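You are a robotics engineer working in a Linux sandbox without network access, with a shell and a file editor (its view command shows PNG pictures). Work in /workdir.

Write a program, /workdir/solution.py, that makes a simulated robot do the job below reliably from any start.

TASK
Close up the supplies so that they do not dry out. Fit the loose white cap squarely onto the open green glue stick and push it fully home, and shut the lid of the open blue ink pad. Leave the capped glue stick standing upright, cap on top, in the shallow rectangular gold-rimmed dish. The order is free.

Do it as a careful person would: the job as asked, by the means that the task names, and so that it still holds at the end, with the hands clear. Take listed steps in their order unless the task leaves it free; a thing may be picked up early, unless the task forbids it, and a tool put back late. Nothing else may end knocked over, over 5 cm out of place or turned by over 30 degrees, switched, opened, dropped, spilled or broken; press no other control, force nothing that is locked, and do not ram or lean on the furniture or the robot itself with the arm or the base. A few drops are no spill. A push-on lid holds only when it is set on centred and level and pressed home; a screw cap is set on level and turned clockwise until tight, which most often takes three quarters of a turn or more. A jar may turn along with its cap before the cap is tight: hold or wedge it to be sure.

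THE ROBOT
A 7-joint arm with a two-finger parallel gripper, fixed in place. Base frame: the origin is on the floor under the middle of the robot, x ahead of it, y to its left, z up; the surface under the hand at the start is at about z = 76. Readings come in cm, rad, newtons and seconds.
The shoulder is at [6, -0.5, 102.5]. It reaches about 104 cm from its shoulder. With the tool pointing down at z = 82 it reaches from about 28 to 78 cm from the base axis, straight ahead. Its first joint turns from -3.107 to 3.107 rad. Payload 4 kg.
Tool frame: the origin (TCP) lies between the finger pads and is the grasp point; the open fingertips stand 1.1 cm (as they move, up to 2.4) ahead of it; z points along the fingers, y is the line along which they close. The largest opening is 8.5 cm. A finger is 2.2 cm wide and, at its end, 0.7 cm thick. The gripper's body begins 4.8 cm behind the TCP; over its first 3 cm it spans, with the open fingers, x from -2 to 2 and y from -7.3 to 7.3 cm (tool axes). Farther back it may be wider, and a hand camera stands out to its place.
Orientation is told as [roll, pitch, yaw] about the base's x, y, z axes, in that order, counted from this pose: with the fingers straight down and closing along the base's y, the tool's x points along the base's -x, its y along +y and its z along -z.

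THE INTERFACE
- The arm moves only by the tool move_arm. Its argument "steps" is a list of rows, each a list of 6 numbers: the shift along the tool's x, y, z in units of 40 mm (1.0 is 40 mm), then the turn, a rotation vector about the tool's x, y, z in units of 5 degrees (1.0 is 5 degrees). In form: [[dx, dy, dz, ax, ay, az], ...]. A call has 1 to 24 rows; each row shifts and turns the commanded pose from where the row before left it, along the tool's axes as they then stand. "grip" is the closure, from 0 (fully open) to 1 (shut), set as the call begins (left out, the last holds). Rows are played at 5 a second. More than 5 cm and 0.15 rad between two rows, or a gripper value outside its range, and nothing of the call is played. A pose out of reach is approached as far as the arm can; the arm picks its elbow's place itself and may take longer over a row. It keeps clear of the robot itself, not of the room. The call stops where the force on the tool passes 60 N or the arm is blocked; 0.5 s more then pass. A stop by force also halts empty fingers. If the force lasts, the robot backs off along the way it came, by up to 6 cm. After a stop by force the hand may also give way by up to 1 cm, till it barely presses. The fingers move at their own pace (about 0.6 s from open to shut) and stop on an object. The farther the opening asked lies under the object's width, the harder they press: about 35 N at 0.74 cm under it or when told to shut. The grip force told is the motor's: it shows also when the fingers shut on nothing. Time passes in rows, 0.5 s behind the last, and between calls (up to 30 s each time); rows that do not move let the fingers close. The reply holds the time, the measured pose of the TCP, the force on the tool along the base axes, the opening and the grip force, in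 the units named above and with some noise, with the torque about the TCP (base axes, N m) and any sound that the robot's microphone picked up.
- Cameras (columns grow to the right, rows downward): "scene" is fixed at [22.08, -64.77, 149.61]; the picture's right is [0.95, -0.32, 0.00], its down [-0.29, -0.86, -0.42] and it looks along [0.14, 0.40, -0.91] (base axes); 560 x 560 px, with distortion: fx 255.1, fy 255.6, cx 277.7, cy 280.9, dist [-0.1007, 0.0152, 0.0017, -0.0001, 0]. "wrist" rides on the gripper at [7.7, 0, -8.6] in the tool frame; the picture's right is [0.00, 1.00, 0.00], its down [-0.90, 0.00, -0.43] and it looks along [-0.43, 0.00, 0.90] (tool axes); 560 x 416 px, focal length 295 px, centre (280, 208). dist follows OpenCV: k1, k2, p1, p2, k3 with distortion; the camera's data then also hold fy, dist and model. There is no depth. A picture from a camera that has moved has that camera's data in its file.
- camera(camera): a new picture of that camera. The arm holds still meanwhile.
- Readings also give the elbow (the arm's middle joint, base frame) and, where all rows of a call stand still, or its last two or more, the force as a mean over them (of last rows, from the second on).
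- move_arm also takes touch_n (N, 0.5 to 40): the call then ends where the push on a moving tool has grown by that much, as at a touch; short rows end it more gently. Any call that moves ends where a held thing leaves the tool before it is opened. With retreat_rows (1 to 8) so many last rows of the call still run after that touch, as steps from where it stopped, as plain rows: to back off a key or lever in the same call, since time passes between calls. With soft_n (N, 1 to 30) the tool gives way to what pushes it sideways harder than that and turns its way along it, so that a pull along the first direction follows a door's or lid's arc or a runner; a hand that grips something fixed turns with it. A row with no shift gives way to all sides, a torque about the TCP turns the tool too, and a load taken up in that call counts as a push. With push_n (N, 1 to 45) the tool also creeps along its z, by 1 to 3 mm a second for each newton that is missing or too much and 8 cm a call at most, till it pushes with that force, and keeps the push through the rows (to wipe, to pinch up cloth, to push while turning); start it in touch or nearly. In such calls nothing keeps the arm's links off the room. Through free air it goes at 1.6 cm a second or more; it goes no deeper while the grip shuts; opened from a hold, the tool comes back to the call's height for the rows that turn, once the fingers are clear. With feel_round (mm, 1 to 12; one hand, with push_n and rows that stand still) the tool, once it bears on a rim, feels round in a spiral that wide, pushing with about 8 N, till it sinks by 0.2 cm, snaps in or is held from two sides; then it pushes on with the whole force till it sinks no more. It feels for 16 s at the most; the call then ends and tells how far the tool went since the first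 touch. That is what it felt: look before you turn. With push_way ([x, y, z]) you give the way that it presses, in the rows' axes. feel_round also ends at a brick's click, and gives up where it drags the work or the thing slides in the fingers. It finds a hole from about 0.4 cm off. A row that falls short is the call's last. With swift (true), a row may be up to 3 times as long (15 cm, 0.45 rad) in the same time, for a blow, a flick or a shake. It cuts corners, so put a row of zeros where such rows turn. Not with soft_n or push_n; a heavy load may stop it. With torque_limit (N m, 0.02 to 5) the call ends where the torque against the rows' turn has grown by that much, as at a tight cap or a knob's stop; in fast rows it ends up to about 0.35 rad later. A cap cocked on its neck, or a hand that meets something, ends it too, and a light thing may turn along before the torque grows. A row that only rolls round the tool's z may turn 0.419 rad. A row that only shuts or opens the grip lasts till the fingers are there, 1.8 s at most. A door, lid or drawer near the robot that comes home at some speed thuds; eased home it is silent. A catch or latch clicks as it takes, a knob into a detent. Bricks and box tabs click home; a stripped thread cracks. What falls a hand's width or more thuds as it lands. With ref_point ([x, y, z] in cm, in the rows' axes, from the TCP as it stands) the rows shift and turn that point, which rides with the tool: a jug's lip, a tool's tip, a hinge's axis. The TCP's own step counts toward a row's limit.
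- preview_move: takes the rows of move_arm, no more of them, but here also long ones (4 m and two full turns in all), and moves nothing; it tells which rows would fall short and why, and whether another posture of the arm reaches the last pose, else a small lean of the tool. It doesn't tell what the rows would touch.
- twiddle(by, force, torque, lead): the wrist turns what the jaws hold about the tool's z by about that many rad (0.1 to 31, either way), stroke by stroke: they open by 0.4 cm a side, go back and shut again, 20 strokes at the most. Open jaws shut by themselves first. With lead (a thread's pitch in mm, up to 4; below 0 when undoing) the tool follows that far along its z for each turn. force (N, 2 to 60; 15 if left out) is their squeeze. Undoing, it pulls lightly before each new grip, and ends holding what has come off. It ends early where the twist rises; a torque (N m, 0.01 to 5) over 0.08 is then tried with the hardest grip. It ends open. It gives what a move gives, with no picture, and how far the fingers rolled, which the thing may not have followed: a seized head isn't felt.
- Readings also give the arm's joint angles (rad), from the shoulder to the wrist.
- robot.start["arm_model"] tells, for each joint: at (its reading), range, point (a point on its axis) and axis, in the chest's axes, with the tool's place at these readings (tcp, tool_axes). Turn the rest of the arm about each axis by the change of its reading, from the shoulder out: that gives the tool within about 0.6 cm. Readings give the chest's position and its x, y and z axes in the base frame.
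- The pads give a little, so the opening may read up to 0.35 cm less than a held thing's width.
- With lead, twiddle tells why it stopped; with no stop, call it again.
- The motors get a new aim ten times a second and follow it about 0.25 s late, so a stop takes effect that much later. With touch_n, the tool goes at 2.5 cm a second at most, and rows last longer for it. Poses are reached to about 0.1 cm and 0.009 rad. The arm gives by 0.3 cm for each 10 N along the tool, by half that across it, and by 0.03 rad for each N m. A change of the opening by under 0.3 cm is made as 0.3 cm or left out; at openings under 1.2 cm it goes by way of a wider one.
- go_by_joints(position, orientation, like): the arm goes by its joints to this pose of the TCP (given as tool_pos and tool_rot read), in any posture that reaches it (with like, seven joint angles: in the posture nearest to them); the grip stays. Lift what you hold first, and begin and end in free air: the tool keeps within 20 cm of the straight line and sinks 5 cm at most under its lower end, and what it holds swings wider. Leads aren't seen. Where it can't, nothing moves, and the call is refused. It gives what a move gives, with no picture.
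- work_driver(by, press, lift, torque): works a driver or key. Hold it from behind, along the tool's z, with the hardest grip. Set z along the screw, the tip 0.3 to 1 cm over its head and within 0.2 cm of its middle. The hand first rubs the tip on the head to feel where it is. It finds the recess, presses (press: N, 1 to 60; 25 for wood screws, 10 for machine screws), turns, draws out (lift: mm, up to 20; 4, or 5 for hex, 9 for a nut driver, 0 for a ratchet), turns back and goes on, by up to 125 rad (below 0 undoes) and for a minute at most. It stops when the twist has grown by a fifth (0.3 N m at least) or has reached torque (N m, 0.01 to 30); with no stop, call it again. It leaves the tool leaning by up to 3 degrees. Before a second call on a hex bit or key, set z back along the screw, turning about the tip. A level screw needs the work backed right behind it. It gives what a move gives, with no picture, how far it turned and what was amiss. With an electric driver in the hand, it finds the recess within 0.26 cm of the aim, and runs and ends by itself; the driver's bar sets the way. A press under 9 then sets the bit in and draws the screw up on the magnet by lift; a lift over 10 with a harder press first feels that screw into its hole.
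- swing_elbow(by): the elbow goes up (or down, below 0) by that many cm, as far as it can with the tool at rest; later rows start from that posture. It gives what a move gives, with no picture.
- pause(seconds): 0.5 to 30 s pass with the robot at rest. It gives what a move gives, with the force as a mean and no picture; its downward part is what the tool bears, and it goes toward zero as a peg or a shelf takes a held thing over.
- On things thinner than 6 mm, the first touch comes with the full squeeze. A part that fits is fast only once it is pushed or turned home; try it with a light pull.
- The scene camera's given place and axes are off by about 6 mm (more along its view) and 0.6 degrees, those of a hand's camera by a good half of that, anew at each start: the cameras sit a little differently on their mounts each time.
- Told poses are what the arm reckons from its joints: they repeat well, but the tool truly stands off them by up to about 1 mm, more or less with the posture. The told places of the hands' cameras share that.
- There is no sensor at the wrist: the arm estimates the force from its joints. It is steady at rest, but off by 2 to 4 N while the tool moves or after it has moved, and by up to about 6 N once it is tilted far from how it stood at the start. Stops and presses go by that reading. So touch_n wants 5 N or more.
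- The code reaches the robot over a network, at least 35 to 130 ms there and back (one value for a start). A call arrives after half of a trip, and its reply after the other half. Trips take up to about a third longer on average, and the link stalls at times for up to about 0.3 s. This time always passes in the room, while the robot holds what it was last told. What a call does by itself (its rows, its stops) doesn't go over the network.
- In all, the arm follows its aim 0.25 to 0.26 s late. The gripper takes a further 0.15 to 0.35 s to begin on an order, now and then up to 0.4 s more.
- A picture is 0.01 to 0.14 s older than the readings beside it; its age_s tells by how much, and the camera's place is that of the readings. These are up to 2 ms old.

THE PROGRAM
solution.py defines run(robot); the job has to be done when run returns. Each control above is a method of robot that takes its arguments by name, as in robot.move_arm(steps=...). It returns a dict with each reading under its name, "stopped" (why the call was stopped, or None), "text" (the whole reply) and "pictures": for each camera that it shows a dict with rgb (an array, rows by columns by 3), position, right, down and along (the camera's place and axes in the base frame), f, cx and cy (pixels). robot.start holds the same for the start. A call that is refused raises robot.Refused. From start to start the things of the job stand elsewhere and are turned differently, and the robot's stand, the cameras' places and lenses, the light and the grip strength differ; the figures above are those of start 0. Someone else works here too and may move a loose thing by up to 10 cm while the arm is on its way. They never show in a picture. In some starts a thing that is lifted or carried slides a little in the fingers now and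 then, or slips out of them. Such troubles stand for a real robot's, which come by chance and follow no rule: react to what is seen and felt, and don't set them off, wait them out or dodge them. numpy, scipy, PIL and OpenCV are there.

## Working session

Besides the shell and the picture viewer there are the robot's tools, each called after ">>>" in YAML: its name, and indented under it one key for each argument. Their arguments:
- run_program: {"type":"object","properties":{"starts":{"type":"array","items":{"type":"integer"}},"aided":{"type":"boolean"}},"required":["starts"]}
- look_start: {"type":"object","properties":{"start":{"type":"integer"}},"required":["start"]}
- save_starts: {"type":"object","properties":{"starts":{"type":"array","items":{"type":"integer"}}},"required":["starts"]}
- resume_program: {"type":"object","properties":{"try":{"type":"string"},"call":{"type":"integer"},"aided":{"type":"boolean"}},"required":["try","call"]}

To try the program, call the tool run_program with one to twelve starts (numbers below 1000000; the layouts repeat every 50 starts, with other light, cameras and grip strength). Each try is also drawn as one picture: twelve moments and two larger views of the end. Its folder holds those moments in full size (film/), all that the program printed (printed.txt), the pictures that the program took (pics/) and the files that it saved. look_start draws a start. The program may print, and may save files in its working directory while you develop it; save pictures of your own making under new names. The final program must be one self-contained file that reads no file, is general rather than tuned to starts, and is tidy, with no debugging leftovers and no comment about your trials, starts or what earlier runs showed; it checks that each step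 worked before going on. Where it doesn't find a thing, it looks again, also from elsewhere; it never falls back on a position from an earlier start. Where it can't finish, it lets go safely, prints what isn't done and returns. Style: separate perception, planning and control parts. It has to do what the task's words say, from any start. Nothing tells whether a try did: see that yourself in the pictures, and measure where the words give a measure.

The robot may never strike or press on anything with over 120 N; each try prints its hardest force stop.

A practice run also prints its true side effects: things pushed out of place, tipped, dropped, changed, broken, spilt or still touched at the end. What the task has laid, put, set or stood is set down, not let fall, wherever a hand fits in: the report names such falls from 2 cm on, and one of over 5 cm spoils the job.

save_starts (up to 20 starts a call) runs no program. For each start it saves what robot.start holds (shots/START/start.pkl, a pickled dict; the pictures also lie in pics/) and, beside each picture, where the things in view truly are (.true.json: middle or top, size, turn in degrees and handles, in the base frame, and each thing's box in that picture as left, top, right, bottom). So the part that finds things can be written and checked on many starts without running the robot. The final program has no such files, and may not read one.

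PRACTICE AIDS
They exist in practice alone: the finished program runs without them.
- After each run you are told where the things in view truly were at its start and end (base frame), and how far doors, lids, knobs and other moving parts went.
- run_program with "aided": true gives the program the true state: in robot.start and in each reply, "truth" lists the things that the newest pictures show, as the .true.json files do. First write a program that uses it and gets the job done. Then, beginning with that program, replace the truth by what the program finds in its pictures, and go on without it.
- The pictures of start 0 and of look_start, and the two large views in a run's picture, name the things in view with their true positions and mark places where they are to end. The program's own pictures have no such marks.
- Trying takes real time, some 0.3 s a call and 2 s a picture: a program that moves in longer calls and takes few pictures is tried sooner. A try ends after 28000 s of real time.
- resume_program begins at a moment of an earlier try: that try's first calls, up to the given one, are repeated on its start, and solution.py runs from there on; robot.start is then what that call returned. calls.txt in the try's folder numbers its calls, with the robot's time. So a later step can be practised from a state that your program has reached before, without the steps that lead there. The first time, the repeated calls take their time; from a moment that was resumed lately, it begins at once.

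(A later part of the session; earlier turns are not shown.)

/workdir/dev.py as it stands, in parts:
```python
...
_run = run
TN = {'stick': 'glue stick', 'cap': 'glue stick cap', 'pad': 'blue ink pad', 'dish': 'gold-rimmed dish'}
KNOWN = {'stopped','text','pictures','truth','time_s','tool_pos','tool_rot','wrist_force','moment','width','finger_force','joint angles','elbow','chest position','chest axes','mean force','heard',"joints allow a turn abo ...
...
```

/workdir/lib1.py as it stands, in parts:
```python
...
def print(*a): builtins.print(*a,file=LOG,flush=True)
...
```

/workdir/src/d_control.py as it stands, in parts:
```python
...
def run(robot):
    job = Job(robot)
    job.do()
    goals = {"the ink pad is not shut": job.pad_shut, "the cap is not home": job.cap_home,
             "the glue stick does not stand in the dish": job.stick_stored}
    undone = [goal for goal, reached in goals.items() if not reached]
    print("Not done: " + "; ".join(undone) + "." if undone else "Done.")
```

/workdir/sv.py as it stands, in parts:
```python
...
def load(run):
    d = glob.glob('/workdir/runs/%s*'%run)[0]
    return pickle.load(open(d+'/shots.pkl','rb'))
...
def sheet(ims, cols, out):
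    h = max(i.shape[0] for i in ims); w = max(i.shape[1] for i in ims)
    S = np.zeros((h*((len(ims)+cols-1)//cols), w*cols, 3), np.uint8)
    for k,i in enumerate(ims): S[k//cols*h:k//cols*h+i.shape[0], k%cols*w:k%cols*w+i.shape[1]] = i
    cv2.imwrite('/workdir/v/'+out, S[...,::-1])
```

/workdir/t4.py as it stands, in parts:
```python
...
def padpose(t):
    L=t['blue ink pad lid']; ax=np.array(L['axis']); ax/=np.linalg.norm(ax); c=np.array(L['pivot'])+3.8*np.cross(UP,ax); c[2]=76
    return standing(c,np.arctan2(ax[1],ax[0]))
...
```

```bash
cd /workdir; export OMP_NUM_THREADS=1; python - <<'E'
from sv import *
S=load('040_start349')
prev=None
for i,s in enumerate(S):
    t=s['truth']; r=(t['blue ink pad']['centre'] if 'blue ink pad' in t else None,t['blue ink pad lid'].get('now'),t['glue stick']['centre'])
    if r!=prev: print(i,s['n'],r)
    prev=r
ims=[cv2.resize(S[i]['picture']['rgb'],(420,312)) for i in (12,13,15,17,18,19,28,29,30)]
for im,i in zip(ims,(12,13,15,17,18,19,28,29,30)): cv2.putText(im,str(i),(3,18),0,.6,(255,255,0),2)
sheet(ims,3,'a.png')
E
grep -n "SETUP DONE" -A75 runs/040_start349/log.txt | cut -c1-170 | grep -v "shot\|^[0-9]*-> \(exa\|loc\)" | cut -d- -f2- | head -70;  grep -B22 -m1 "recheck None" runs/040_start349/log.txt | cut -c1-170;  grep -B14 -m1 "recheck None" runs/040_start300/log.txt | cut -c1-170
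```

```text
0 12 (None, 110.1, [61.8, -26.0, 80.1])
4 18 ([68.6, -37.5, 76.7], 110.1, [61.8, -26.0, 80.1])
6 33 ([68.6, -37.5, 76.7], -0.0, [61.8, -26.0, 80.1])
10 62 ([68.6, -37.5, 76.7], -0.0, [74.1, -29.4, 79.4])
11 69 ([68.6, -37.5, 76.7], -0.0, [74.3, -29.3, 77.3])
12 82 ([68.6, -37.5, 76.7], -0.0, [72.2, -31.7, 77.2])
16 117 ([68.6, -37.5, 76.7], -0.0, [75.5, -34.0, 77.2])
20 137 ([65.9, -40.5, 76.7], 5.9, [59.1, -26.5, 77.3])
24 157 ([65.9, -40.5, 76.7], 5.9, [62.0, -25.9, 79.3])
25 160 ([65.9, -40.5, 76.7], 5.9, [62.1, -25.6, 79.9])
26 168 ([65.9, -40.5, 76.7], 5.9, [62.2, -25.6, 77.2])
29 182 ([65.9, -40.5, 76.7], 5.9, [60.3, -31.7, 77.3])
34 210 ([65.9, -40.5, 76.7], 5.9, [54.0, -35.9, 79.2])
35 213 ([65.9, -40.5, 76.7], 5.9, [54.0, -36.0, 79.4])
36 221 ([65.9, -40.5, 76.7], 5.9, [53.9, -35.9, 77.2])
40 244 ([65.9, -40.5, 76.7], 5.9, [54.0, -36.2, 82.0])
41 247 ([65.9, -40.5, 76.7], 5.9, [53.8, -36.0, 82.8])
42 250 ([65.9, -40.5, 76.7], 5.9, [53.8, -36.0, 80.2])
43 258 ([65.9, -40.5, 76.7], 5.9, [53.9, -36.1, 80.1])
32.69763007  76.        ] out [0.70681822 0.70739523 0.        ]
    #81 move n=12  [58.47, -22.35, 92.7] F [-3.3, 1.0, -1.3] w 8.53 0.1 q [-0.32, 0.43, 0.11, 2.12, 0.23, -0.2, -0.25] t 202.4   
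    #84 move n=9  [67.31, -29.21, 93.51] F [-1.4, -0.7, -0.5] w 8.53 0.0 q [-0.51, 0.83, -0.14, 0.98, 0.12, 1.13, -0.07] t 206.8   
  note stick capped q0.70 mid [ 72.85 -32.07  77.47] ax [ 0.74 -0.56 -0.37] TRUE [72.2, -31.7, 77.2] tilt 90
> stand_up stick
> shove stick
    #86 move n=4  [67.27, -29.24, 97.98] F [-1.1, 0.1, -0.8] w 8.53 0.0 q [-0.5, 0.81, -0.14, 0.88, 0.11, 1.25, -0.06] t 213.4   
    #87 go_b n=0  [75.52, -34.76, 97.98] F [-2.5, 1.1, -0.9] w 8.53 0.0 q [-0.44, 1.03, -0.0, 0.45, 0.08, 1.32, -0.21] t 215.3   
    #88 move n=2  [75.53, -34.74, 98.03] F [-2.9, 0.6, -0.8] w 8.53 0.0 q [-0.44, 1.03, -0.0, 0.46, 0.08, 1.32, -0.21] t 216.3   
    #89 move n=6 {'grip': 1.0} [78.14, -36.1, 88.98] F [-2.4, 1.4, -0.3] w 0.0 26.6 q [-0.44, 1.17, 0.0, 0.42, 0.07, 1.2, -0.22] t 218.1   
    #90 move n=10 {'touch_n': 12.0} [78.17, -36.02, 81.62] F [-2.4, 1.3, -0.3] w 0.0 26.8 q [-0.44, 1.22, 0.0, 0.56, 0.07, 1.02, -0.23] t 222.1   
    #91 move n=11 {'touch_n': 6.0} [78.2, -36.01, 78.61] F [-3.0, 1.2, 0.3] w 0.0 26.5 q [-0.44, 1.25, 0.01, 0.58, 0.07, 0.97, -0.24] t 224.6 stopped in row 9: the fo
    #92 move n=3  [78.22, -36.02, 78.61] F [-2.7, 0.9, -0.2] w 0.0 26.7 q [-0.44, 1.25, 0.01, 0.58, 0.07, 0.97, -0.24] t 225.8   
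< shove raised Blocked('the hand met something on its way')
< stand_up raised Blocked('the hand met something on its way')
> free_hand
    #93 move n=5  [77.06, -35.24, 82.35] F [-2.5, 0.6, -1.2] w 0.0 26.7 q [-0.43, 1.16, 0.01, 0.68, 0.07, 0.97, -0.24] t 227.5   
    #94 move n=7  [76.19, -34.72, 97.96] F [-2.4, 1.1, -0.7] w 0.0 26.6 q [-0.43, 1.06, 0.01, 0.39, 0.06, 1.35, -0.21] t 229.5   
    #95 go_b n=0  [60.44, -38.91, 97.94] F [-1.3, -0.6, -0.3] w 0.0 26.1 q [-0.91, 0.83, -0.05, 0.98, -0.6, 1.27, 1.56] t 235.5   
    #96 move n=2  [60.42, -38.92, 98.04] F [-0.7, 0.3, 0.3] w 0.0 26.4 q [-0.91, 0.83, -0.05, 0.98, -0.6, 1.27, 1.56] t 236.5   
    #97 move n=2  [60.42, -38.92, 98.04] F [-0.5, 0.3, 0.4] w 0.0 26.6 q [-0.91, 0.83, -0.05, 0.98, -0.6, 1.27, 1.56] t 237.5   
    #98 move n=5 {'touch_n': 12.0} [60.47, -38.81, 95.73] F [-1.0, 0.1, 0.0] w 0.0 26.9 q [-0.89, 0.84, -0.02, 1.04, -0.63, 1.21, 1.6] t 239.5   
    #100 move n=3  [60.44, -38.82, 98.07] F [-1.1, 0.3, -0.5] w 0.0 26.9 q [-0.89, 0.82, -0.02, 1.0, -0.62, 1.25, 1.57] t 243.0   
    #101 go_b n=0  [67.37, -29.14, 98.04] F [-1.5, 0.5, -1.7] w 0.0 27.2 q [-0.44, 0.8, 0.01, 0.88, -0.0, 1.25, 0.0] t 248.3   
    #102 move n=2  [67.36, -29.15, 97.99] F [-1.3, 0.5, -2.2] w 0.0 26.6 q [-0.44, 0.8, 0.01, 0.88, -0.01, 1.25, 0.0] t 249.4   
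    #103 move n=2  [67.36, -29.15, 98.0] F [-1.2, 0.3, -1.8] w 0.0 26.6 q [-0.44, 0.8, 0.01, 0.88, -0.01, 1.25, 0.0] t 250.4   
    #104 move n=7 {'touch_n': 12.0} [67.27, -29.22, 93.47] F [-1.7, -0.5, -0.1] w 0.0 26.3 q [-0.44, 0.82, 0.01, 0.98, -0.01, 1.12, 0.0] t 253.2   
  note stick open q0.66 mid [ 72.44 -31.81  77.43] ax [ 0.79 -0.55 -0.27] TRUE [72.2, -31.7, 77.2] tilt 90
> stand_up stick
> shove stick
    #106 move n=4  [67.3, -29.19, 97.99] F [-2.3, -0.5, -0.7] w 0.0 26.9 q [-0.44, 0.8, 0.01, 0.88, -0.01, 1.25, 0.0] t 259.2   
    #107 go_b n=0  [66.91, -27.31, 98.0] F [-4.1, 1.1, -0.6] w 0.0 26.7 q [-0.34, 0.52, 0.01, 1.62, 0.49, 0.36, -0.68] t 262.6   
    #108 move n=2  [66.91, -27.3, 97.99] F [-4.4, 0.9, -0.3] w 0.0 26.1 q [-0.34, 0.52, 0.01, 1.62, 0.49, 0.36, -0.68] t 263.6   
    #109 move n=2 {'grip': 1.0} [66.91, -27.3, 97.99] F [-4.1, 0.8, -0.2] w 0.0 26.5 q [-0.34, 0.52, 0.01, 1.62, 0.49, 0.36, -0.68] t 264.6   
    #110 move n=16 {'touch_n': 12.0} [66.96, -27.4, 84.23] F [-4.1, 1.0, -1.7] w 0.0 26.5 q [-0.13, 0.77, 0.33, 1.76, 0.5, -0.04, -0.83] t 271.1   
    #111 move n=11 {'touch_n': 6.0} [66.98, -27.33, 80.17] F [-3.5, 1.3, 0.6] w 0.0 26.3 q [-0.09, 0.86, 0.39, 1.78, 0.45, -0.14, -0.83] t 273.9   
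    #112 move n=21 {'touch_n': 6.0} [71.5, -30.51, 80.11] F [-4.9, 2.1, -1.0] w 0.0 26.7 q [-0.22, 0.92, 0.26, 1.57, 0.5, -0.0, -0.8] t 278.8   
    #113 move n=9  [70.59, -29.9, 84.07] F [-3.7, 1.3, -1.5] w 0.0 27.0 q [-0.23, 0.82, 0.22, 1.6, 0.5, 0.06, -0.78] t 281.2   
    #114 move n=1 {'grip': 0.0} [70.59, -29.9, 84.08] F [-3.7, 1.4, -1.5] w 8.53 0.2 q [-0.23, 0.82, 0.22, 1.6, 0.5, 0.06, -0.78] t 282.8   
    #116 move n=10  [57.16, -24.33, 92.72] F [-3.9, 1.7, -2.4] w 8.53 0.2 q [-0.17, 0.44, 0.36, 2.14, 0.63, -0.25, -0.69] t 285.6   
    #119 move n=9  [70.85, -31.49, 93.44] F [-2.1, 0.0, 0.4] w 8.53 0.1 q [-0.56, 0.98, -0.35, 0.71, 0.32, 1.27, -0.12] t 291.2   
  note stick open q0.73 mid [ 75.8  -34.13  77.73] ax [ 0.77 -0.53 -0.36] TRUE [75.5, -34.0, 77.2] tilt 90
> stand_up stick
> pick stick
    #121 move n=4  [70.74, -31.49, 97.85] F [-1.0, 0.2, -1.7] w 8.53 0.0 q [-0.55, 0.96, -0.35, 0.59, 0.3, 1.4, -0.1] t 298.1   
    #122 go_b n=0  [73.59, -35.29, 97.98] F [-2.3, -0.6, 0.0] w 8.53 0.0 q [-0.58, 1.05, -0.03, 0.41, -0.19, 1.41, 0.65] t 301.1   
    #123 move n=2  [73.58, -35.28, 97.98] F [-2.2, -0.6, 0.1] w 8.53 0.1 q [-0.58, 1.05, -0.03, 0.41, -0.19, 1.41, 0.65] t 302.1   
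    #124 move n=2 {'grip': 0.08} [73.57, -35.28, 97.98] F [-1.9, -0.6, 0.1] w 7.83 0.1 q [-0.57, 1.03, -0.03, 0.44, -0.18, 1.38, 0.66] t 303.5   
    #125 move n=15 {'touch_n': 12.0} [74.38, -35.84, 86.0] F [-0.9, 0.5, 0.6] w 7.83 0.0 q [-0.58, 1.11, -0.05, 0.66, -0.19, 1.1, 0.73] t 309.4   
> recheck stick
  note stick open q0.35 mid [ 75.71 -34.06  77.73] ax [ 0.74 -0.57 -0.36] TRUE [75.5, -34.0, 77.2] tilt 90
    #127 move n=6 {'touch_n': 8.0} [75.57, -35.63, 82.15] F [-2.2, 0.8, 0.4] w 7.83 0.0 q [-0.56, 1.17, -0.03, 0.65, -0.19, 1.04, 0.67] t 312.4   
> recheck stick
  note stick open q0.28 mid [ 76.11 -34.34  77.73] ax [ 0.74 -0.57 -0.36] TRUE [75.5, -34.0, 77.2] tilt 90
    #129 move n=7 {'touch_n': 8.0} [77.31, -35.92, 78.41] F [-2.3, 0.1, -0.3] w 7.83 0.0 q [-0.55, 1.28, -0.02, 0.52, -0.19, 1.05, 0.65] t 315.5   
    #130 move n=1 {'grip': 0.8} [77.36, -35.84, 78.63] F [-2.6, 0.4, 1.5] w 2.51 33.8 q [-0.55, 1.27, -0.02, 0.53, -0.19, 1.05, 0.65] t 317.7   
    #131 move n=2  [77.36, -35.84, 78.63] F [-2.7, 0.7, 1.3] w 2.51 34.3 q [-0.55, 1.27, -0.02, 0.53, -0.19, 1.05, 0.65] t 318.7   
> lower_onto
    #132 move n=12  [74.63, -34.47, 97.97] F [-2.4, 0.5, -0.8] w 2.51 34.4 q [-0.55, 1.05, -0.02, 0.4, -0.17, 1.39, 0.58] t 321.9   
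    #133 go_b n=0  [69.0, -30.12, 93.74] F [-4.5, 1.8, -0.5] w 1.76 0.2 q [-0.33, 0.7, 0.06, 1.32, 0.24, 0.65, -0.53] t 326.8 the held thing left the tool; the comman
    #134 move n=2  [68.99, -30.16, 93.75] F [-4.5, 2.0, -0.5] w 1.76 0.1 q [-0.33, 0.7, 0.06, 1.32, 0.24, 0.65, -0.53] t 327.8   
< lower_onto raised Setback('what was held has slipped out')
  shot 26 
> examine
    #169 move n=3  [49.76, -32.8, 98.1] F [-0.1, 0.2, 0.0] w 5.64 0.0 q [-1.11, 0.58, -0.23, 1.48, -0.55, 1.08, 1.72] t 398.4   
    #170 go_b n=0  [57.08, -22.71, 98.02] F [-2.3, 0.2, -0.9] w 5.64 0.1 q [-0.4, 0.5, 0.03, 1.44, -0.02, 1.0, 0.02] t 404.2   
    #171 move n=2  [57.07, -22.73, 98.01] F [-2.5, 0.1, -0.9] w 5.64 0.1 q [-0.4, 0.5, 0.03, 1.44, -0.02, 1.0, 0.02] t 405.2   
    #172 move n=2  [57.07, -22.72, 98.01] F [-2.6, 0.0, -0.6] w 5.64 0.0 q [-0.4, 0.5, 0.03, 1.44, -0.02, 1.0, 0.02] t 406.2   
    #173 move n=7 {'touch_n': 12.0} [57.07, -22.65, 93.53] F [-0.9, 0.0, 0.5] w 5.64 0.1 q [-0.4, 0.54, 0.03, 1.52, -0.02, 0.87, 0.01] t 409.1   
  shot 27 
  note stick open q0.80 mid [ 62.24 -25.57  77.11] ax [ 0.42  0.91 -0.02] TRUE [62.2, -25.6, 77.2] tilt 90
> stand_up stick
> pick stick
    #175 move n=4  [57.04, -22.63, 97.98] F [-2.6, -0.1, -0.9] w 5.64 0.0 q [-0.4, 0.5, 0.04, 1.44, -0.02, 1.0, 0.01] t 412.9   
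    #176 go_b n=0  [64.27, -21.25, 97.99] F [-3.6, 0.7, -1.0] w 5.64 0.1 q [-0.12, 0.94, -0.01, 0.71, 0.5, 1.66, 1.25] t 417.4   
    #177 move n=2  [64.26, -21.26, 98.04] F [-3.5, 0.7, -1.0] w 5.64 0.0 q [-0.12, 0.94, -0.01, 0.71, 0.5, 1.66, 1.25] t 418.4   
    #178 move n=2 {'grip': 0.4} [64.26, -21.26, 98.04] F [-3.4, 0.7, -1.0] w 5.13 0.0 q [-0.12, 0.94, -0.01, 0.71, 0.5, 1.66, 1.25] t 419.6   
    #179 move n=15 {'touch_n': 12.0} [64.28, -21.21, 85.51] F [-3.2, 1.0, 0.1] w 5.13 0.2 q [-0.12, 1.03, -0.01, 0.92, 0.51, 1.4, 1.1] t 425.6   
> recheck stick
  shot 28 
  note stick open q0.55 mid [ 62.08 -25.82  77.11] ax [ 0.42  0.91 -0.02] TRUE [62.2, -25.6, 77.2] tilt 90
    #181 move n=7 {'touch_n': 8.0} [63.3, -23.22, 82.06] F [-3.0, 1.2, 0.5] w 5.13 0.1 q [-0.14, 1.05, 0.0, 0.99, 0.52, 1.3, 1.08] t 428.6   
> recheck stick
  shot 29 
< recheck None
  shot 20 
> examine
    #126 move n=9  [58.26, -23.65, 94.57] F [-0.5, -0.6, -1.3] w 5.64 0.0 q [-0.5, 0.56, -0.11, 1.44, 0.07, 0.92, -0.05] t 294.2   
  shot 21 
  note stick open q0.80 mid [ 64.22 -25.87  77.1 ] ax [ 0.42  0.91 -0.02] TRUE [64.3, -25.8, 77.3] tilt 90
> stand_up stick
> pick stick
    #128 move n=3  [58.26, -23.67, 98.02] F [1.0, 0.9, 0.3] w 5.64 0.0 q [-0.5, 0.53, -0.11, 1.38, 0.07, 1.02, -0.04] t 297.6   
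    #129 go_b n=0  [66.24, -21.56, 97.97] F [-1.6, 0.1, -0.1] w 5.64 0.0 q [-0.12, 1.02, -0.03, 0.55, 0.52, 1.74, 1.29] t 302.2   
    #130 move n=2  [66.24, -21.58, 98.0] F [-1.6, 0.0, 0.0] w 5.64 0.1 q [-0.12, 1.02, -0.03, 0.55, 0.52, 1.74, 1.29] t 303.2   
    #131 move n=2 {'grip': 0.4} [66.24, -21.57, 98.0] F [-1.7, 0.0, -0.2] w 5.15 0.2 q [-0.12, 1.02, -0.03, 0.55, 0.52, 1.74, 1.29] t 304.8   
    #132 move n=15 {'touch_n': 12.0} [66.26, -21.56, 85.58] F [-1.7, -1.3, -0.2] w 5.15 0.1 q [-0.11, 1.09, 0.01, 0.79, 0.49, 1.46, 1.15] t 310.8   
> recheck stick
  shot 22 
< recheck None
```

View /workdir/v/a.png

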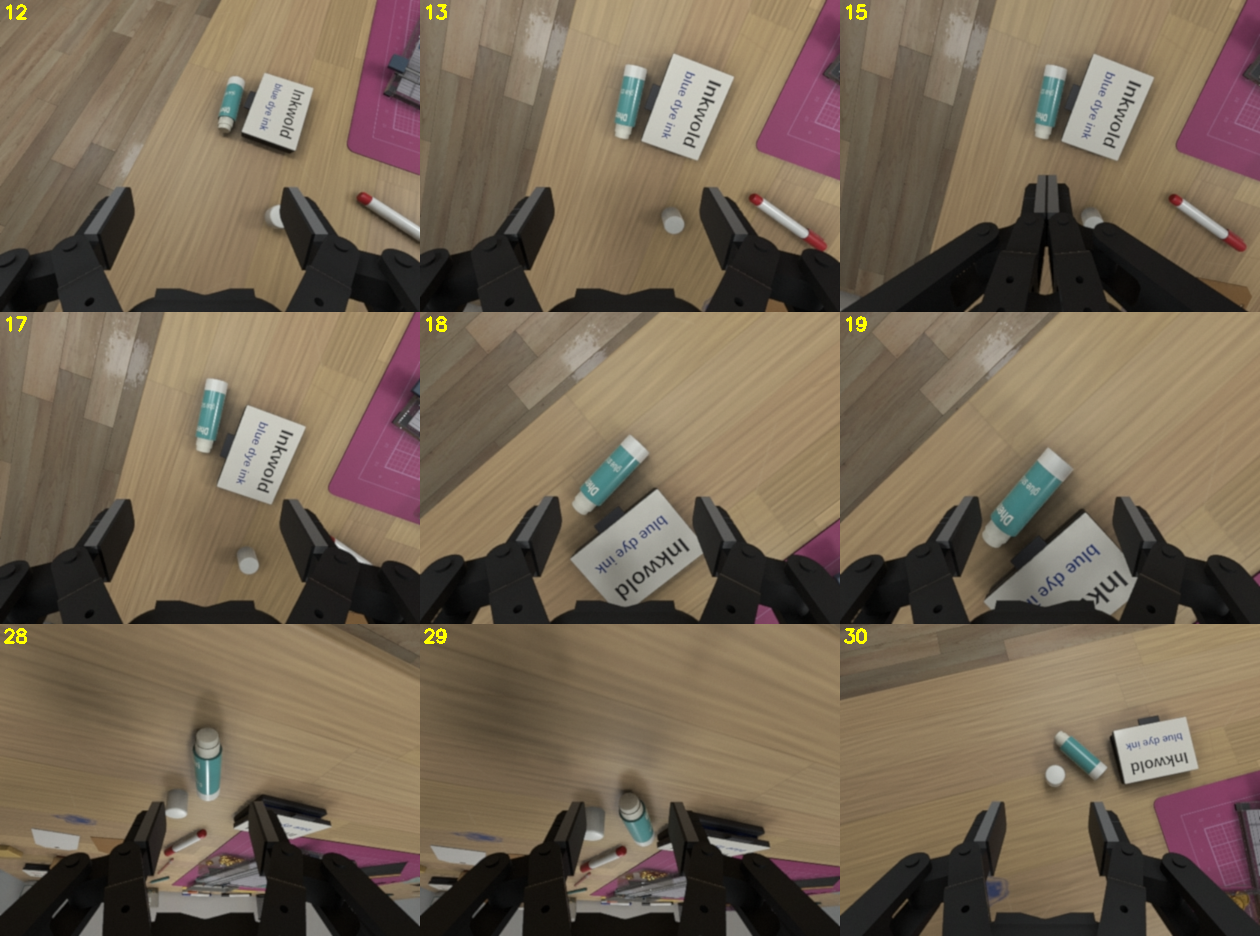

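```bash
cd /workdir; ls; wc -l src/*; cat mk.sh; cat ed.py
```

```text
R.pkl
ana0.py
ba.py
cal.pkl
col.py
crop.py
dec.py
dec2.py
dev.py
ds.py
e.py
e1.py
ed.py
elb.py
fing.py
fing2.py
fing3.py
good_030.py
good_033.py
good_035.py
hand.pkl
lg.sh
lib0.py
lib1.py
m2.py
main.py
mk.sh
mkhand.py
mont.py
mounts.pkl
o1.txt
o2.txt
off.py
off2.py
old_main.py
p0.py
p1.py
p2.py
p3.py
pics
runs
sc_dish.py
sc_drop.py
sc_elb.py
sc_ends.py
sc_late.py
sc_lib.py
sc_move.py
sc_pad.py
sc_res.py
scen.py
sheet.py
shots
show.py
sm.sh
solution.py
src
src_035
start0
summ.py
sv.py
t1.py
t2.py
t3.py
t4.py
t5.py
t6.py
t7.py
tc.py
th.py
v
x.py
y.py
  149 src/a_geometry.py
  461 src/b_perception.py
  423 src/c_planning.py
  675 src/d_control.py
 1708 total
#!/bin/sh
cd /workdir; cat src/a_geometry.py src/b_perception.py src/c_planning.py src/d_control.py > main.py
if [ "$1" = final ]; then cp main.py solution.py; else cat main.py dev.py $1 > solution.py; fi
python -c "import ast;ast.parse(open('solution.py').read())"; wc -l main.py
class F:
    def __init__(s,p): s.p='/workdir/src/'+p; s.s=open(s.p).read()
    def rep(s,a,b):
        assert s.s.count(a)==1,(s.s.count(a),a); s.s=s.s.replace(a,b); return s
    def between(s,a,b,new):
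        assert s.s.count(a)==1,(s.s.count(a),a); i=s.s.index(a); j=s.s.index(b,i+1); s.s=s.s[:i]+new+s.s[j:]; return s
    def __enter__(s): return s
    def __exit__(s,t,*a):
        if t is None: open(s.p,'w').write(s.s)
G,P,C,D='a_geometry.py','b_perception.py','c_planning.py','d_control.py'
```

```bash
cd /workdir; cat src/c_planning.py
```

```text
# ------------------------------------------------------------------------------------------------
# Planning
# ------------------------------------------------------------------------------------------------

SHOULDER = np.array([6.0, 0.0, 102.5])
UPPER_ARM, FOREARM, WRIST_TO_TCP = 42.1, 31.4, 31.0
FULL_WIDTH = 8.52
GRASP_WIDTH, WIDE_GRASP = 5.1, 7.8
HELD_WIDTH = 2.6
TIP_GRASP = 1.6  # how far ahead of the TCP a low thing is held, so that the fingers clear the table
ABOVE_TALL_THINGS = TABLE_Z + 10.3
ABOVE_CLUTTER = TABLE_Z + 6.0
FREE_AIR = TABLE_Z + 22.0
ROOM_PAST_DISH = 21.0  # farther to that side stand the wall and tall things
SIDE_GRASP_RADIUS = 58.0  # nearer to the shoulder, the arm can't fold enough for a flat grasp
SHOVE = 4.5  # how far a thing is pushed in one stroke


class Aim(collections.namedtuple("Aim", "point heading tilt")):
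    """A pose of the TCP with level jaws. The camera's side faces `heading`, and the fingers lean
    that way by `tilt` from straight down."""

    @property
    def axes(self):
        x = np.cos(self.tilt) * direction(self.heading) + np.sin(self.tilt) * UP
        z = np.sin(self.tilt) * direction(self.heading) - np.cos(self.tilt) * UP
        return np.column_stack([x, np.cross(z, x), z])

    def shifted(self, by):
        return self._replace(point=self.point + by)

    def raised(self, by):
        return self.shifted(by * UP)

    def at_height(self, z):
        return self.raised(z - self.point[2])

    def backed(self, by):
        return self.shifted(-by * self.axes[:, 2])


# Where a held thing is to rest: the point under its middle, the hand's heading, and the angle by
# which the thing's axis leans from upright toward that heading.
Place = collections.namedtuple("Place", "point heading lean")


def bearing(point):
    return angle_of(point - SHOULDER)


def heading_twist(point, heading):
    return wrap(heading - bearing(point))


def round_shoulder(angle, radius, z):
    return SHOULDER * FLAT + radius * direction(angle) + z * UP


def survey_ring(angles, radius, z, tilt):
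    return [Aim(round_shoulder(angle * DEG, radius, z), angle * DEG, tilt * DEG) for angle in angles]


FIRST_SURVEY = survey_ring((30, -10, -50), 42.0, 106.0, 30)
NEAR_SURVEY = (survey_ring((-35, 0, 35, -65), 50.0, 106.0, 32)
               + survey_ring((60, 20, -20, -60), 36.0, 106.0, 15))
FAR_SURVEY = survey_ring((-45, -10), 48.0, 112.0, 45) + survey_ring((25, 60, -75), 41.0, 112.0, 45)


def posture(aim):
    """The joint angles for an aim, with the elbow up and the wrist least twisted; None if the aim
    is out of reach or leaves a joint near its end."""
    _, across, fingers = aim.axes.T
    wrist = aim.point - WRIST_TO_TCP * fingers - SHOULDER
    span, out = np.linalg.norm(wrist), np.hypot(*wrist[:2])
    if not 26.0 < span < 72.3 or out < 15.0:
        return None
    rise = np.arctan2(wrist[2], out) + np.arccos(
        (UPPER_ARM ** 2 + span ** 2 - FOREARM ** 2) / (2 * UPPER_ARM * span))
    upper = np.cos(rise) * direction(angle_of(wrist)) + np.sin(rise) * UP
    fore = (wrist - UPPER_ARM * upper) / FOREARM
    left = direction(angle_of(wrist) + np.pi / 2)
    under = np.cross(left, fore)
    roll = np.arctan(fingers @ left / (fingers @ under + 1e-9))
    bend = np.arctan2(fingers @ (np.cos(roll) * under + np.sin(roll) * left), fingers @ fore)
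    untwisted = np.sin(roll) * under - np.cos(roll) * left
    twist = np.arctan2(np.cross(across, untwisted) @ fingers, across @ untwisted)
    if abs(bend) > 1.95 or abs(twist) > 2.85:
        return None
    angles = angle_of(wrist), np.pi / 2 - rise, 0.0, np.arccos(upper @ fore), -roll, bend, twist
    return [float(angle) for angle in angles]


def reachable(aim):
    return posture(aim) is not None


def within_reach(aim):
    """An aim, drawn toward or away from the shoulder as far as is needed to bring it in reach."""
    outward = direction(bearing(aim.point))
    shifted = (aim.shifted(by * outward) for by in sorted(range(-24, 25), key=abs))
    return next(filter(reachable, shifted), aim)


def aloft(aim):
    return within_reach(aim.at_height(max(FREE_AIR, aim.point[2])))


def hand_boxes(width):
    """Boxes round the fingers, their links, the gripper's body and the camera, in the tool frame."""
    tip, gap = finger_reach(min(width, HELD_WIDTH)), width / 2
    return np.array([[(-1.1, -gap - 1.4, -2.0), (1.1, gap + 1.4, tip)],
                     [(-2.0, -gap - 3.3, -5.0), (2.0, gap + 3.3, -1.8)],
                     [(-2.0, -7.3, -8.0), (2.0, 7.3, -4.8)],
                     [(-4.5, -4.5, -WRIST_TO_TCP), (4.5, 4.5, -7.8)],
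                     [(2.0, -3.0, -19.0), (10.3, 3.0, -7.0)]])


def wall_side(dish, pad):
    """The level direction that leads sideways past the dish and away from the pad."""
    side = direction(bearing(dish) + np.pi / 2)
    return -side * np.sign((pad - SHOULDER) @ side)


class Obstacles:
    """What the hand keeps away from: points that fill some things, the table, and the wall."""

    def __init__(self, things, wallward=np.zeros(3)):
        shares = np.linspace(0.0, 1.0, 7)[:, None, None]
        clouds = [np.zeros((1, 3))]
        for part in itertools.chain.from_iterable(thing.parts for thing in things):
            points = part.points[::max(1, len(part.points) // 16)]
            first, second = np.triu_indices(len(points), 1)
            clouds.append((shares * points[first] + (1 - shares) * points[second]).reshape(-1, 3))
        self.points = np.unique(np.round(np.vstack(clouds) / 0.3), axis=0) * 0.3
        self.wallward = wallward

    def gap(self, aims, width):
        """The least gap to the hand at any of these aims. Its fingers may touch the table."""
        def farthest(boxes, aim, way):
            return aim.point @ way + (boxes * (way @ aim.axes)).max(axis=1).sum(axis=1).max()

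        boxes = hand_boxes(width)
        gaps = []
        for aim in aims:
            local = ((self.points - aim.point) @ aim.axes)[:, None]
            outside = np.maximum(np.maximum(boxes[:, 0] - local, local - boxes[:, 1]), 0.0)
            gaps += [np.linalg.norm(outside, axis=2).min(), -farthest(boxes[1:], aim, -UP) - TABLE_Z,
                     SHOULDER @ self.wallward + ROOM_PAST_DISH - farthest(boxes, aim, self.wallward)]
        return min(gaps)

    def allow(self, aim):
        return reachable(aim) and self.gap([aim], FULL_WIDTH) > 0.4


def ranked(options, width, obstacles):
    """Of (cost, aims, choice) options the choices that are in reach and clear, the best first."""
    rated = []
    for cost, aims, choice in options:
        if all(reachable(aim) for aim in aims):
            gap = obstacles.gap(aims, width)
            if gap > 0.4:
                rated.append((cost - min(gap, 2.5), choice))
    return [choice for _, choice in sorted(rated, key=lambda pair: pair[0])]


def headings_round(point, widest, step=15):
    """(cost, heading) pairs to either side of the arm's own direction toward a point."""
    return [(abs(swing) / 90, bearing(point) + swing * DEG)
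            for swing in range(-widest, widest + 1, step)]


def camera_on(point, distance, tilt, swing, mount):
    """The aim that shows a point from a distance, in the part of the picture above the fingers."""
    sight = mount.axes @ [0.0, -np.sin(14 * DEG), np.cos(14 * DEG)]
    aim = Aim(point, bearing(point) + swing * DEG, tilt * DEG)
    return aim.shifted(-aim.axes @ (mount.point + distance * sight))


def lookouts(point, mount, obstacles):
    """Aims that show the surroundings of a point from different sides."""
    sides = ((45, 0), (-10, 0), (35, 55), (-15, -60), (60, 0), (20, 0), (35, -40))
    return list(filter(obstacles.allow, (camera_on(point, 33.0, *side, mount) for side in sides)))


def viewpoint(point, line, mount, obstacles):
    """The aim that shows a point from near by, as nearly along a line as the arm allows."""
    def merit(aim):
        return abs((compose(aim, mount).point - point) @ line) - abs(heading_twist(point, aim.heading))

    sides = grid((-25, -10, 12, 22, 32, 45, 60), range(-120, 121, 30))
    aims = filter(obstacles.allow, (camera_on(point, 27.0, *side, mount) for side in sides))
    return max(aims, key=merit, default=None)


def route(start, goal, height):
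    """Aims that lead up to a height, round the shoulder at the smaller radius, and to the goal.
    The wrist untwists early and twists late, which keeps it from flipping over."""
    first, last = (np.array([bearing(aim.point), apart(aim.point, SHOULDER), max(aim.point[2], height),
                             heading_twist(aim.point, aim.heading), aim.tilt])
                   for aim in (start, goal))
    swing = abs(last[0] - first[0])
    inward = min(swing / (30 * DEG), 1.0) * max(max(first[1], last[1]) - max(min(first[1], last[1]), 60), 0)
    count = 2 + int(max(swing, abs(last[3] - first[3])) / (20 * DEG))
    aims = []
    for share in np.linspace(0.0, 1.0, count):
        twisting = np.clip(2 * share - (abs(last[3]) > abs(first[3])), 0.0, 1.0)
        angle, radius, z, twist, tilt = first + [share, share, share, twisting, share] * (last - first)
        radius -= min(inward * share * (1 - share), max(radius - 55.0, 0.0))
        aims.append(within_reach(Aim(round_shoulder(angle, radius, z), angle + twist, tilt)))
    return aims + [goal]


def grasp_option(cost, point, depth, heading, tilt, table, width=GRASP_WIDTH):
    """An option of closing the fingers on a point, `depth` ahead of the TCP."""
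    grasp = Aim(point, heading, tilt).backed(depth)
    if point[2] < TABLE_Z + 4.0:
        sides = np.array([-1.0, -0.7, 0.7, 1.0]) * (width / 2 + 0.8)
        cost += 3 * table.clutter(grasp.point + grid((-1, 0, 1), sides, [2.0]) @ grasp.axes.T)
        grasp = grasp.raised(0.25 * abs(np.sin(tilt)))  # a leaning finger's corner hangs lower
    return cost, [grasp, grasp.backed(4.0), grasp.backed(8.0), grasp.backed(8.0).raised(4.0)], grasp


def placing(held, place):
    """The aim at which a held thing rests at a place."""
    aim = Aim(np.zeros(3), place.heading,
              wrap(np.arctan2(held.axis[0], -held.axis[2]) - place.lean))
    thing = held._replace(pose=compose(aim, held.pose))
    return aim.shifted(place.point - thing.middle * FLAT - corners(thing.parts)[:, 2].min() * UP)


def held_by(grasp, thing):
    """A thing in the tool frame once the fingers have closed and so centred it."""
    local = thing._replace(pose=compose(inverse(grasp), thing.pose))
    square = Pose(np.zeros(3), turn([0.0, np.arctan2(local.axis[0], local.axis[2]), 0.0]))
    return thing._replace(pose=square._replace(point=local.middle * [1, 0, 1] - middle(thing.shape, square)))


def lean_of(grasp, thing):
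    return np.arctan2(thing.axis @ direction(grasp.heading), thing.axis[2])


def cap_grasps(cap, stick, table, obstacles):
    """Grasps of the standing cap, as steep as will still reach the top of the stick."""
    top = stick.pose.point + (CAP_SEAT + 5.5) * UP
    tilts = [tilt * DEG for tilt in (0, 18, 35, 50)
             if reachable(Aim(top + direction(bearing(top)), bearing(top), tilt * DEG).backed(TIP_GRASP))]
    return ranked([grasp_option(cost + 4 * tilt, cap.middle, TIP_GRASP, heading, tilt, table)
                   for tilt in tilts for cost, heading in headings_round(cap.middle, 105)],
                  GRASP_WIDTH, obstacles)


def seats(held, stick, obstacles):
    """Places for the held cap on the stick, best where nothing blocks the camera's view."""
    seat = stick.pose.point + CAP_SEAT * UP
    tall = obstacles.points[obstacles.points[:, 2] > TABLE_Z + 3.0]
    options = []
    for cost, heading in headings_round(seat, 105):
        place = Place(seat, heading, 0.0)
        aim = placing(held, place)
        blocked = np.any(apart(tall, seat + 3.0 * direction(heading)) < 2.2)
        options.append((cost + 2 * blocked, [aim, aim.raised(4.0)], place))
    return ranked(options, HELD_WIDTH + 1.5, obstacles)


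def body_grasps(stick, dish, table, obstacles):
    """Grasps of the standing stick from the side, flat enough to reach out to the dish."""
    point = stick.pose.point + 5.4 * UP
    goal = dish.pose.point + 8.0 * UP
    tilts = [tilt * DEG for tilt in (60, 70)]
    beyond = [not reachable(Aim(goal, bearing(goal), tilt)) for tilt in tilts]
    return ranked([grasp_option(cost + 3 * tilt + 2 * far, point, 0.55, heading, tilt, table)
                   for tilt, far in zip(tilts, beyond) for cost, heading in headings_round(point, 45)],
                  GRASP_WIDTH, obstacles)


def top_grasps(stick, table, obstacles):
    """Grasps of the standing stick by its cap, from above."""
    point = stick.pose.point + (CAP_SEAT + CAP_LENGTH / 2) * UP
    return ranked([grasp_option(cost + 4 * tilt * DEG, point, TIP_GRASP, heading, tilt * DEG, table)
                   for tilt in (0, 18, 35, 50) for cost, heading in headings_round(point, 105)],
                  GRASP_WIDTH, obstacles)


def headings_along(thing, *skews):
    """(cost, heading) pairs that lie so many degrees off a lying thing's axis, either way round."""
    return [(abs(skew) / 20, angle_of(thing.axis) + (half + skew) * DEG)
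            for half in (0, 180) for skew in skews]


def righting_grasps(thing, table, obstacles):
    """(grasp, opening, lean at which to set it down) for a fallen thing.

    Where one turn of the hand can't stand it up, it is first laid down where that is possible.
    If no square grasp is in reach, wide jaws come down askew and turn the thing as they close.
    """
    def options(headings, offsets, width):
        tilts = (-30, -24, 0, 20, 40, 50, 60)
        for (cost, heading), offset, tilt in itertools.product(headings, offsets, tilts):
            cost += abs(heading_twist(thing.middle, heading)) / 2 + abs(tilt) / 40 + abs(offset) / 3
            cost, aims, grasp = grasp_option(
                cost, thing.middle + offset * thing.axis, TIP_GRASP, heading, tilt * DEG, table, width)
            for lean in [0.0] * (width == GRASP_WIDTH and offset == 0) + [np.pi / 2, -np.pi / 2]:
                if -31 * DEG < placing(held_by(grasp, thing), Place(UP, 0.0, lean)).tilt < 67 * DEG:
                    yield cost + 3 * abs(lean), aims, (grasp, width, lean)
                    break

    def choices(headings, offsets, width):
        return ranked(options(headings, offsets, width), width, obstacles)

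    if thing.axis[2] < -0.9:
        return choices(headings_round(thing.middle, 105), [0], GRASP_WIDTH)
    offsets, skews = ([0], (-25, 25)) if thing.shape is CAP else ([0, -2.5, 2.5], (-20, 20, -40, 40))
    return (choices(headings_along(thing, 0), offsets, GRASP_WIDTH)
            + choices(headings_along(thing, *skews), offsets, WIDE_GRASP))


def fingertips_at(point, heading, tilt, width):
    """The aim at which the lowest edge of the fingertips lies at a point."""
    aim = Aim(point, heading, tilt)
    tips = hand_shape(width)[0].points * [1, 0, 1] @ aim.axes.T
    return aim.shifted(-tips[np.argmin(tips[:, 2])])


def hemmed_in(thing, dish):
    """Whether a thing in the dish lies flat with no room for a square grasp."""
    across = direction(angle_of(thing.axis) + np.pi / 2)
    sides = thing.middle + np.outer([-1, 1], (GRASP_WIDTH / 2 - 0.4) * across)
    cramped = not all(in_dish(side, dish, 0.0) for side in sides)
    askew = abs(across @ direction(bearing(thing.middle))) > np.sin(45 * DEG)
    return abs(thing.axis[2]) < 0.15 and (cramped or askew)


def rakes(thing, dish, obstacles):
    """Pairs of aims at which the fingertips, just above the rim, cage a thing that lies in the
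    dish and have drawn it to the middle."""
    def over(point, heading, tilt):
        return fingertips_at(point * FLAT + (TABLE_Z + DISH_RIM + 0.2) * UP, heading, tilt * DEG, HELD_WIDTH)

    options = []
    headings = headings_along(thing, 0, -20, 20, -40, 40)
    for (cost, heading), tilt in itertools.product(headings, (40, 50, 60)):
        ends = over(thing.middle, heading, tilt), over(dish.middle, bearing(dish.middle), tilt)
        options.append((cost + tilt / 40, [*ends, *(aim.raised(4.0) for aim in ends)], ends))
    return ranked(options, WIDE_GRASP, obstacles)


def shoves(thing, table, anchors, obstacles):
    """Pairs of aims between which the shut fingertips push a thing out of a tight spot, best inward
    on the table. A lying thing is pushed lengthwise, so that it doesn't roll, and never by its glue."""
    if thing.lying:
        half = np.ptp(corners(thing.shape)[:, 2]) / 2
        rears = [-half * thing.axis] + [half * thing.axis] * (thing.shape is not OPEN_STICK)
    else:
        rears = [HELD_WIDTH / 2 * direction(angle * DEG) for angle in range(0, 360, 30)]
    itself, options = Obstacles([thing]), []
    for rear, side in itertools.product(rears, (0.0, -0.5, 0.5)):
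        way = -direction(angle_of(rear))
        landing = thing.middle + rear - 2.4 * way + side * np.cross(UP, way) - 0.7 * UP
        goal = thing.middle + SHOVE * way
        around = grid((-1.5, 0, 1.5), (-1.5, 0, 1.5), [0])
        cost = (abs(side) + 3 * table.clutter(landing + around) + 3 * table.clutter(goal - rear + around)
                + apart(goal, np.mean(anchors, axis=0)) / 3
                - min(apart(obstacles.points, goal - rear / 2).min(), 4.0))
        for swing, tilt in grid((0, 90, 180, 270), (0, 20, 40)) * DEG:
            start = fingertips_at(landing, angle_of(way) + swing, tilt, 0.0)
            path = [start.shifted(share * (SHOVE + 1.0) * way) for share in (0.0, 0.5, 1.0)]
            if itself.gap([start, start.raised(2.0)], 0.0) > 0.3:
                options.append((cost + abs(heading_twist(landing, start.heading)) + tilt,
                                path + [aim.raised(4.0) for aim in path], (start, path[-1])))
    return ranked(options, 0.0, obstacles)


def handy_places(held, lean, origin, table, anchors, obstacles):
    """Places on the bare table at an easy reach. A lying thing is laid across the arm's direction."""
    points, room = table.free_places(anchors)
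    costs = (abs(apart(points, SHOULDER) - SIDE_GRASP_RADIUS - 3) / 2 + apart(points, origin) / 15
             - np.minimum(room, 7) / 2)
    options = []
    for index in np.argsort(costs)[:20]:
        point = points[index]
        if apart(obstacles.points, point).min() > 5.0:
            for cost, heading in headings_round(point, 90, 180 if lean else 30):
                place = Place(point, heading, lean)
                aim = placing(held, place)
                options.append((costs[index] + cost, [aim, aim.backed(6.0), aim.raised(8.0)], place))
    return ranked(options, GRASP_WIDTH, obstacles)


def dish_places(held, points, obstacles):
    options = []
    for rank, point in enumerate(points):
        for cost, heading in headings_round(point, 30):
            place = Place(point, heading, 0.0)
            aim = placing(held, place)
            options.append((rank + cost, [aim, aim.raised(3.0)], place))
    return ranked(options, GRASP_WIDTH, obstacles)


def lid_strokes(pad, obstacles):
    """Strokes in which the shut fingertips come down behind the lid and follow it over its hinge."""
    along, ahead = pad.pose.axes[:, 0], pad.pose.axes[:, 1]
    hinge = pad.pose.point + pad.pose.axes @ HINGE
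    tips = grid((-1.1, 1.1), (-0.7, 0.7), [finger_reach(0.0)])

    def on_lid(hand, angle, gap):
        outward = np.cos(angle) * ahead + np.sin(angle) * UP
        normal = np.cos(angle) * UP - np.sin(angle) * ahead
        leading = min(tips @ hand.axes.T, key=lambda tip: tip @ normal)
        return hand.shifted(6.0 * outward + (LID_THICKNESS + gap) * normal - leading)

    options = []
    lid = Obstacles([pad])
    for swing, tilt, side in grid(range(-135, 181, 45), (35, 15), (0.0, -2.5, 2.5)):
        hand = Aim(hinge + side * along, angle_of(ahead) + swing * DEG, tilt * DEG)
        behind = on_lid(hand, LID_ANGLE, 2.0)
        stroke = [behind.raised(6.0), behind]
        stroke += [on_lid(hand, angle, 0.05) for angle in np.linspace(LID_ANGLE, 0.0, 12)]
        twist = abs(heading_twist(hinge, hand.heading))
        if lid.gap(stroke[:2], 0.0) > 0.2:
            options.append((abs(swing) / 80 + twist ** 2 / 2 + abs(side) / 8 - tilt / 60, stroke, stroke))
    return ranked(options, 0.0, obstacles)
```

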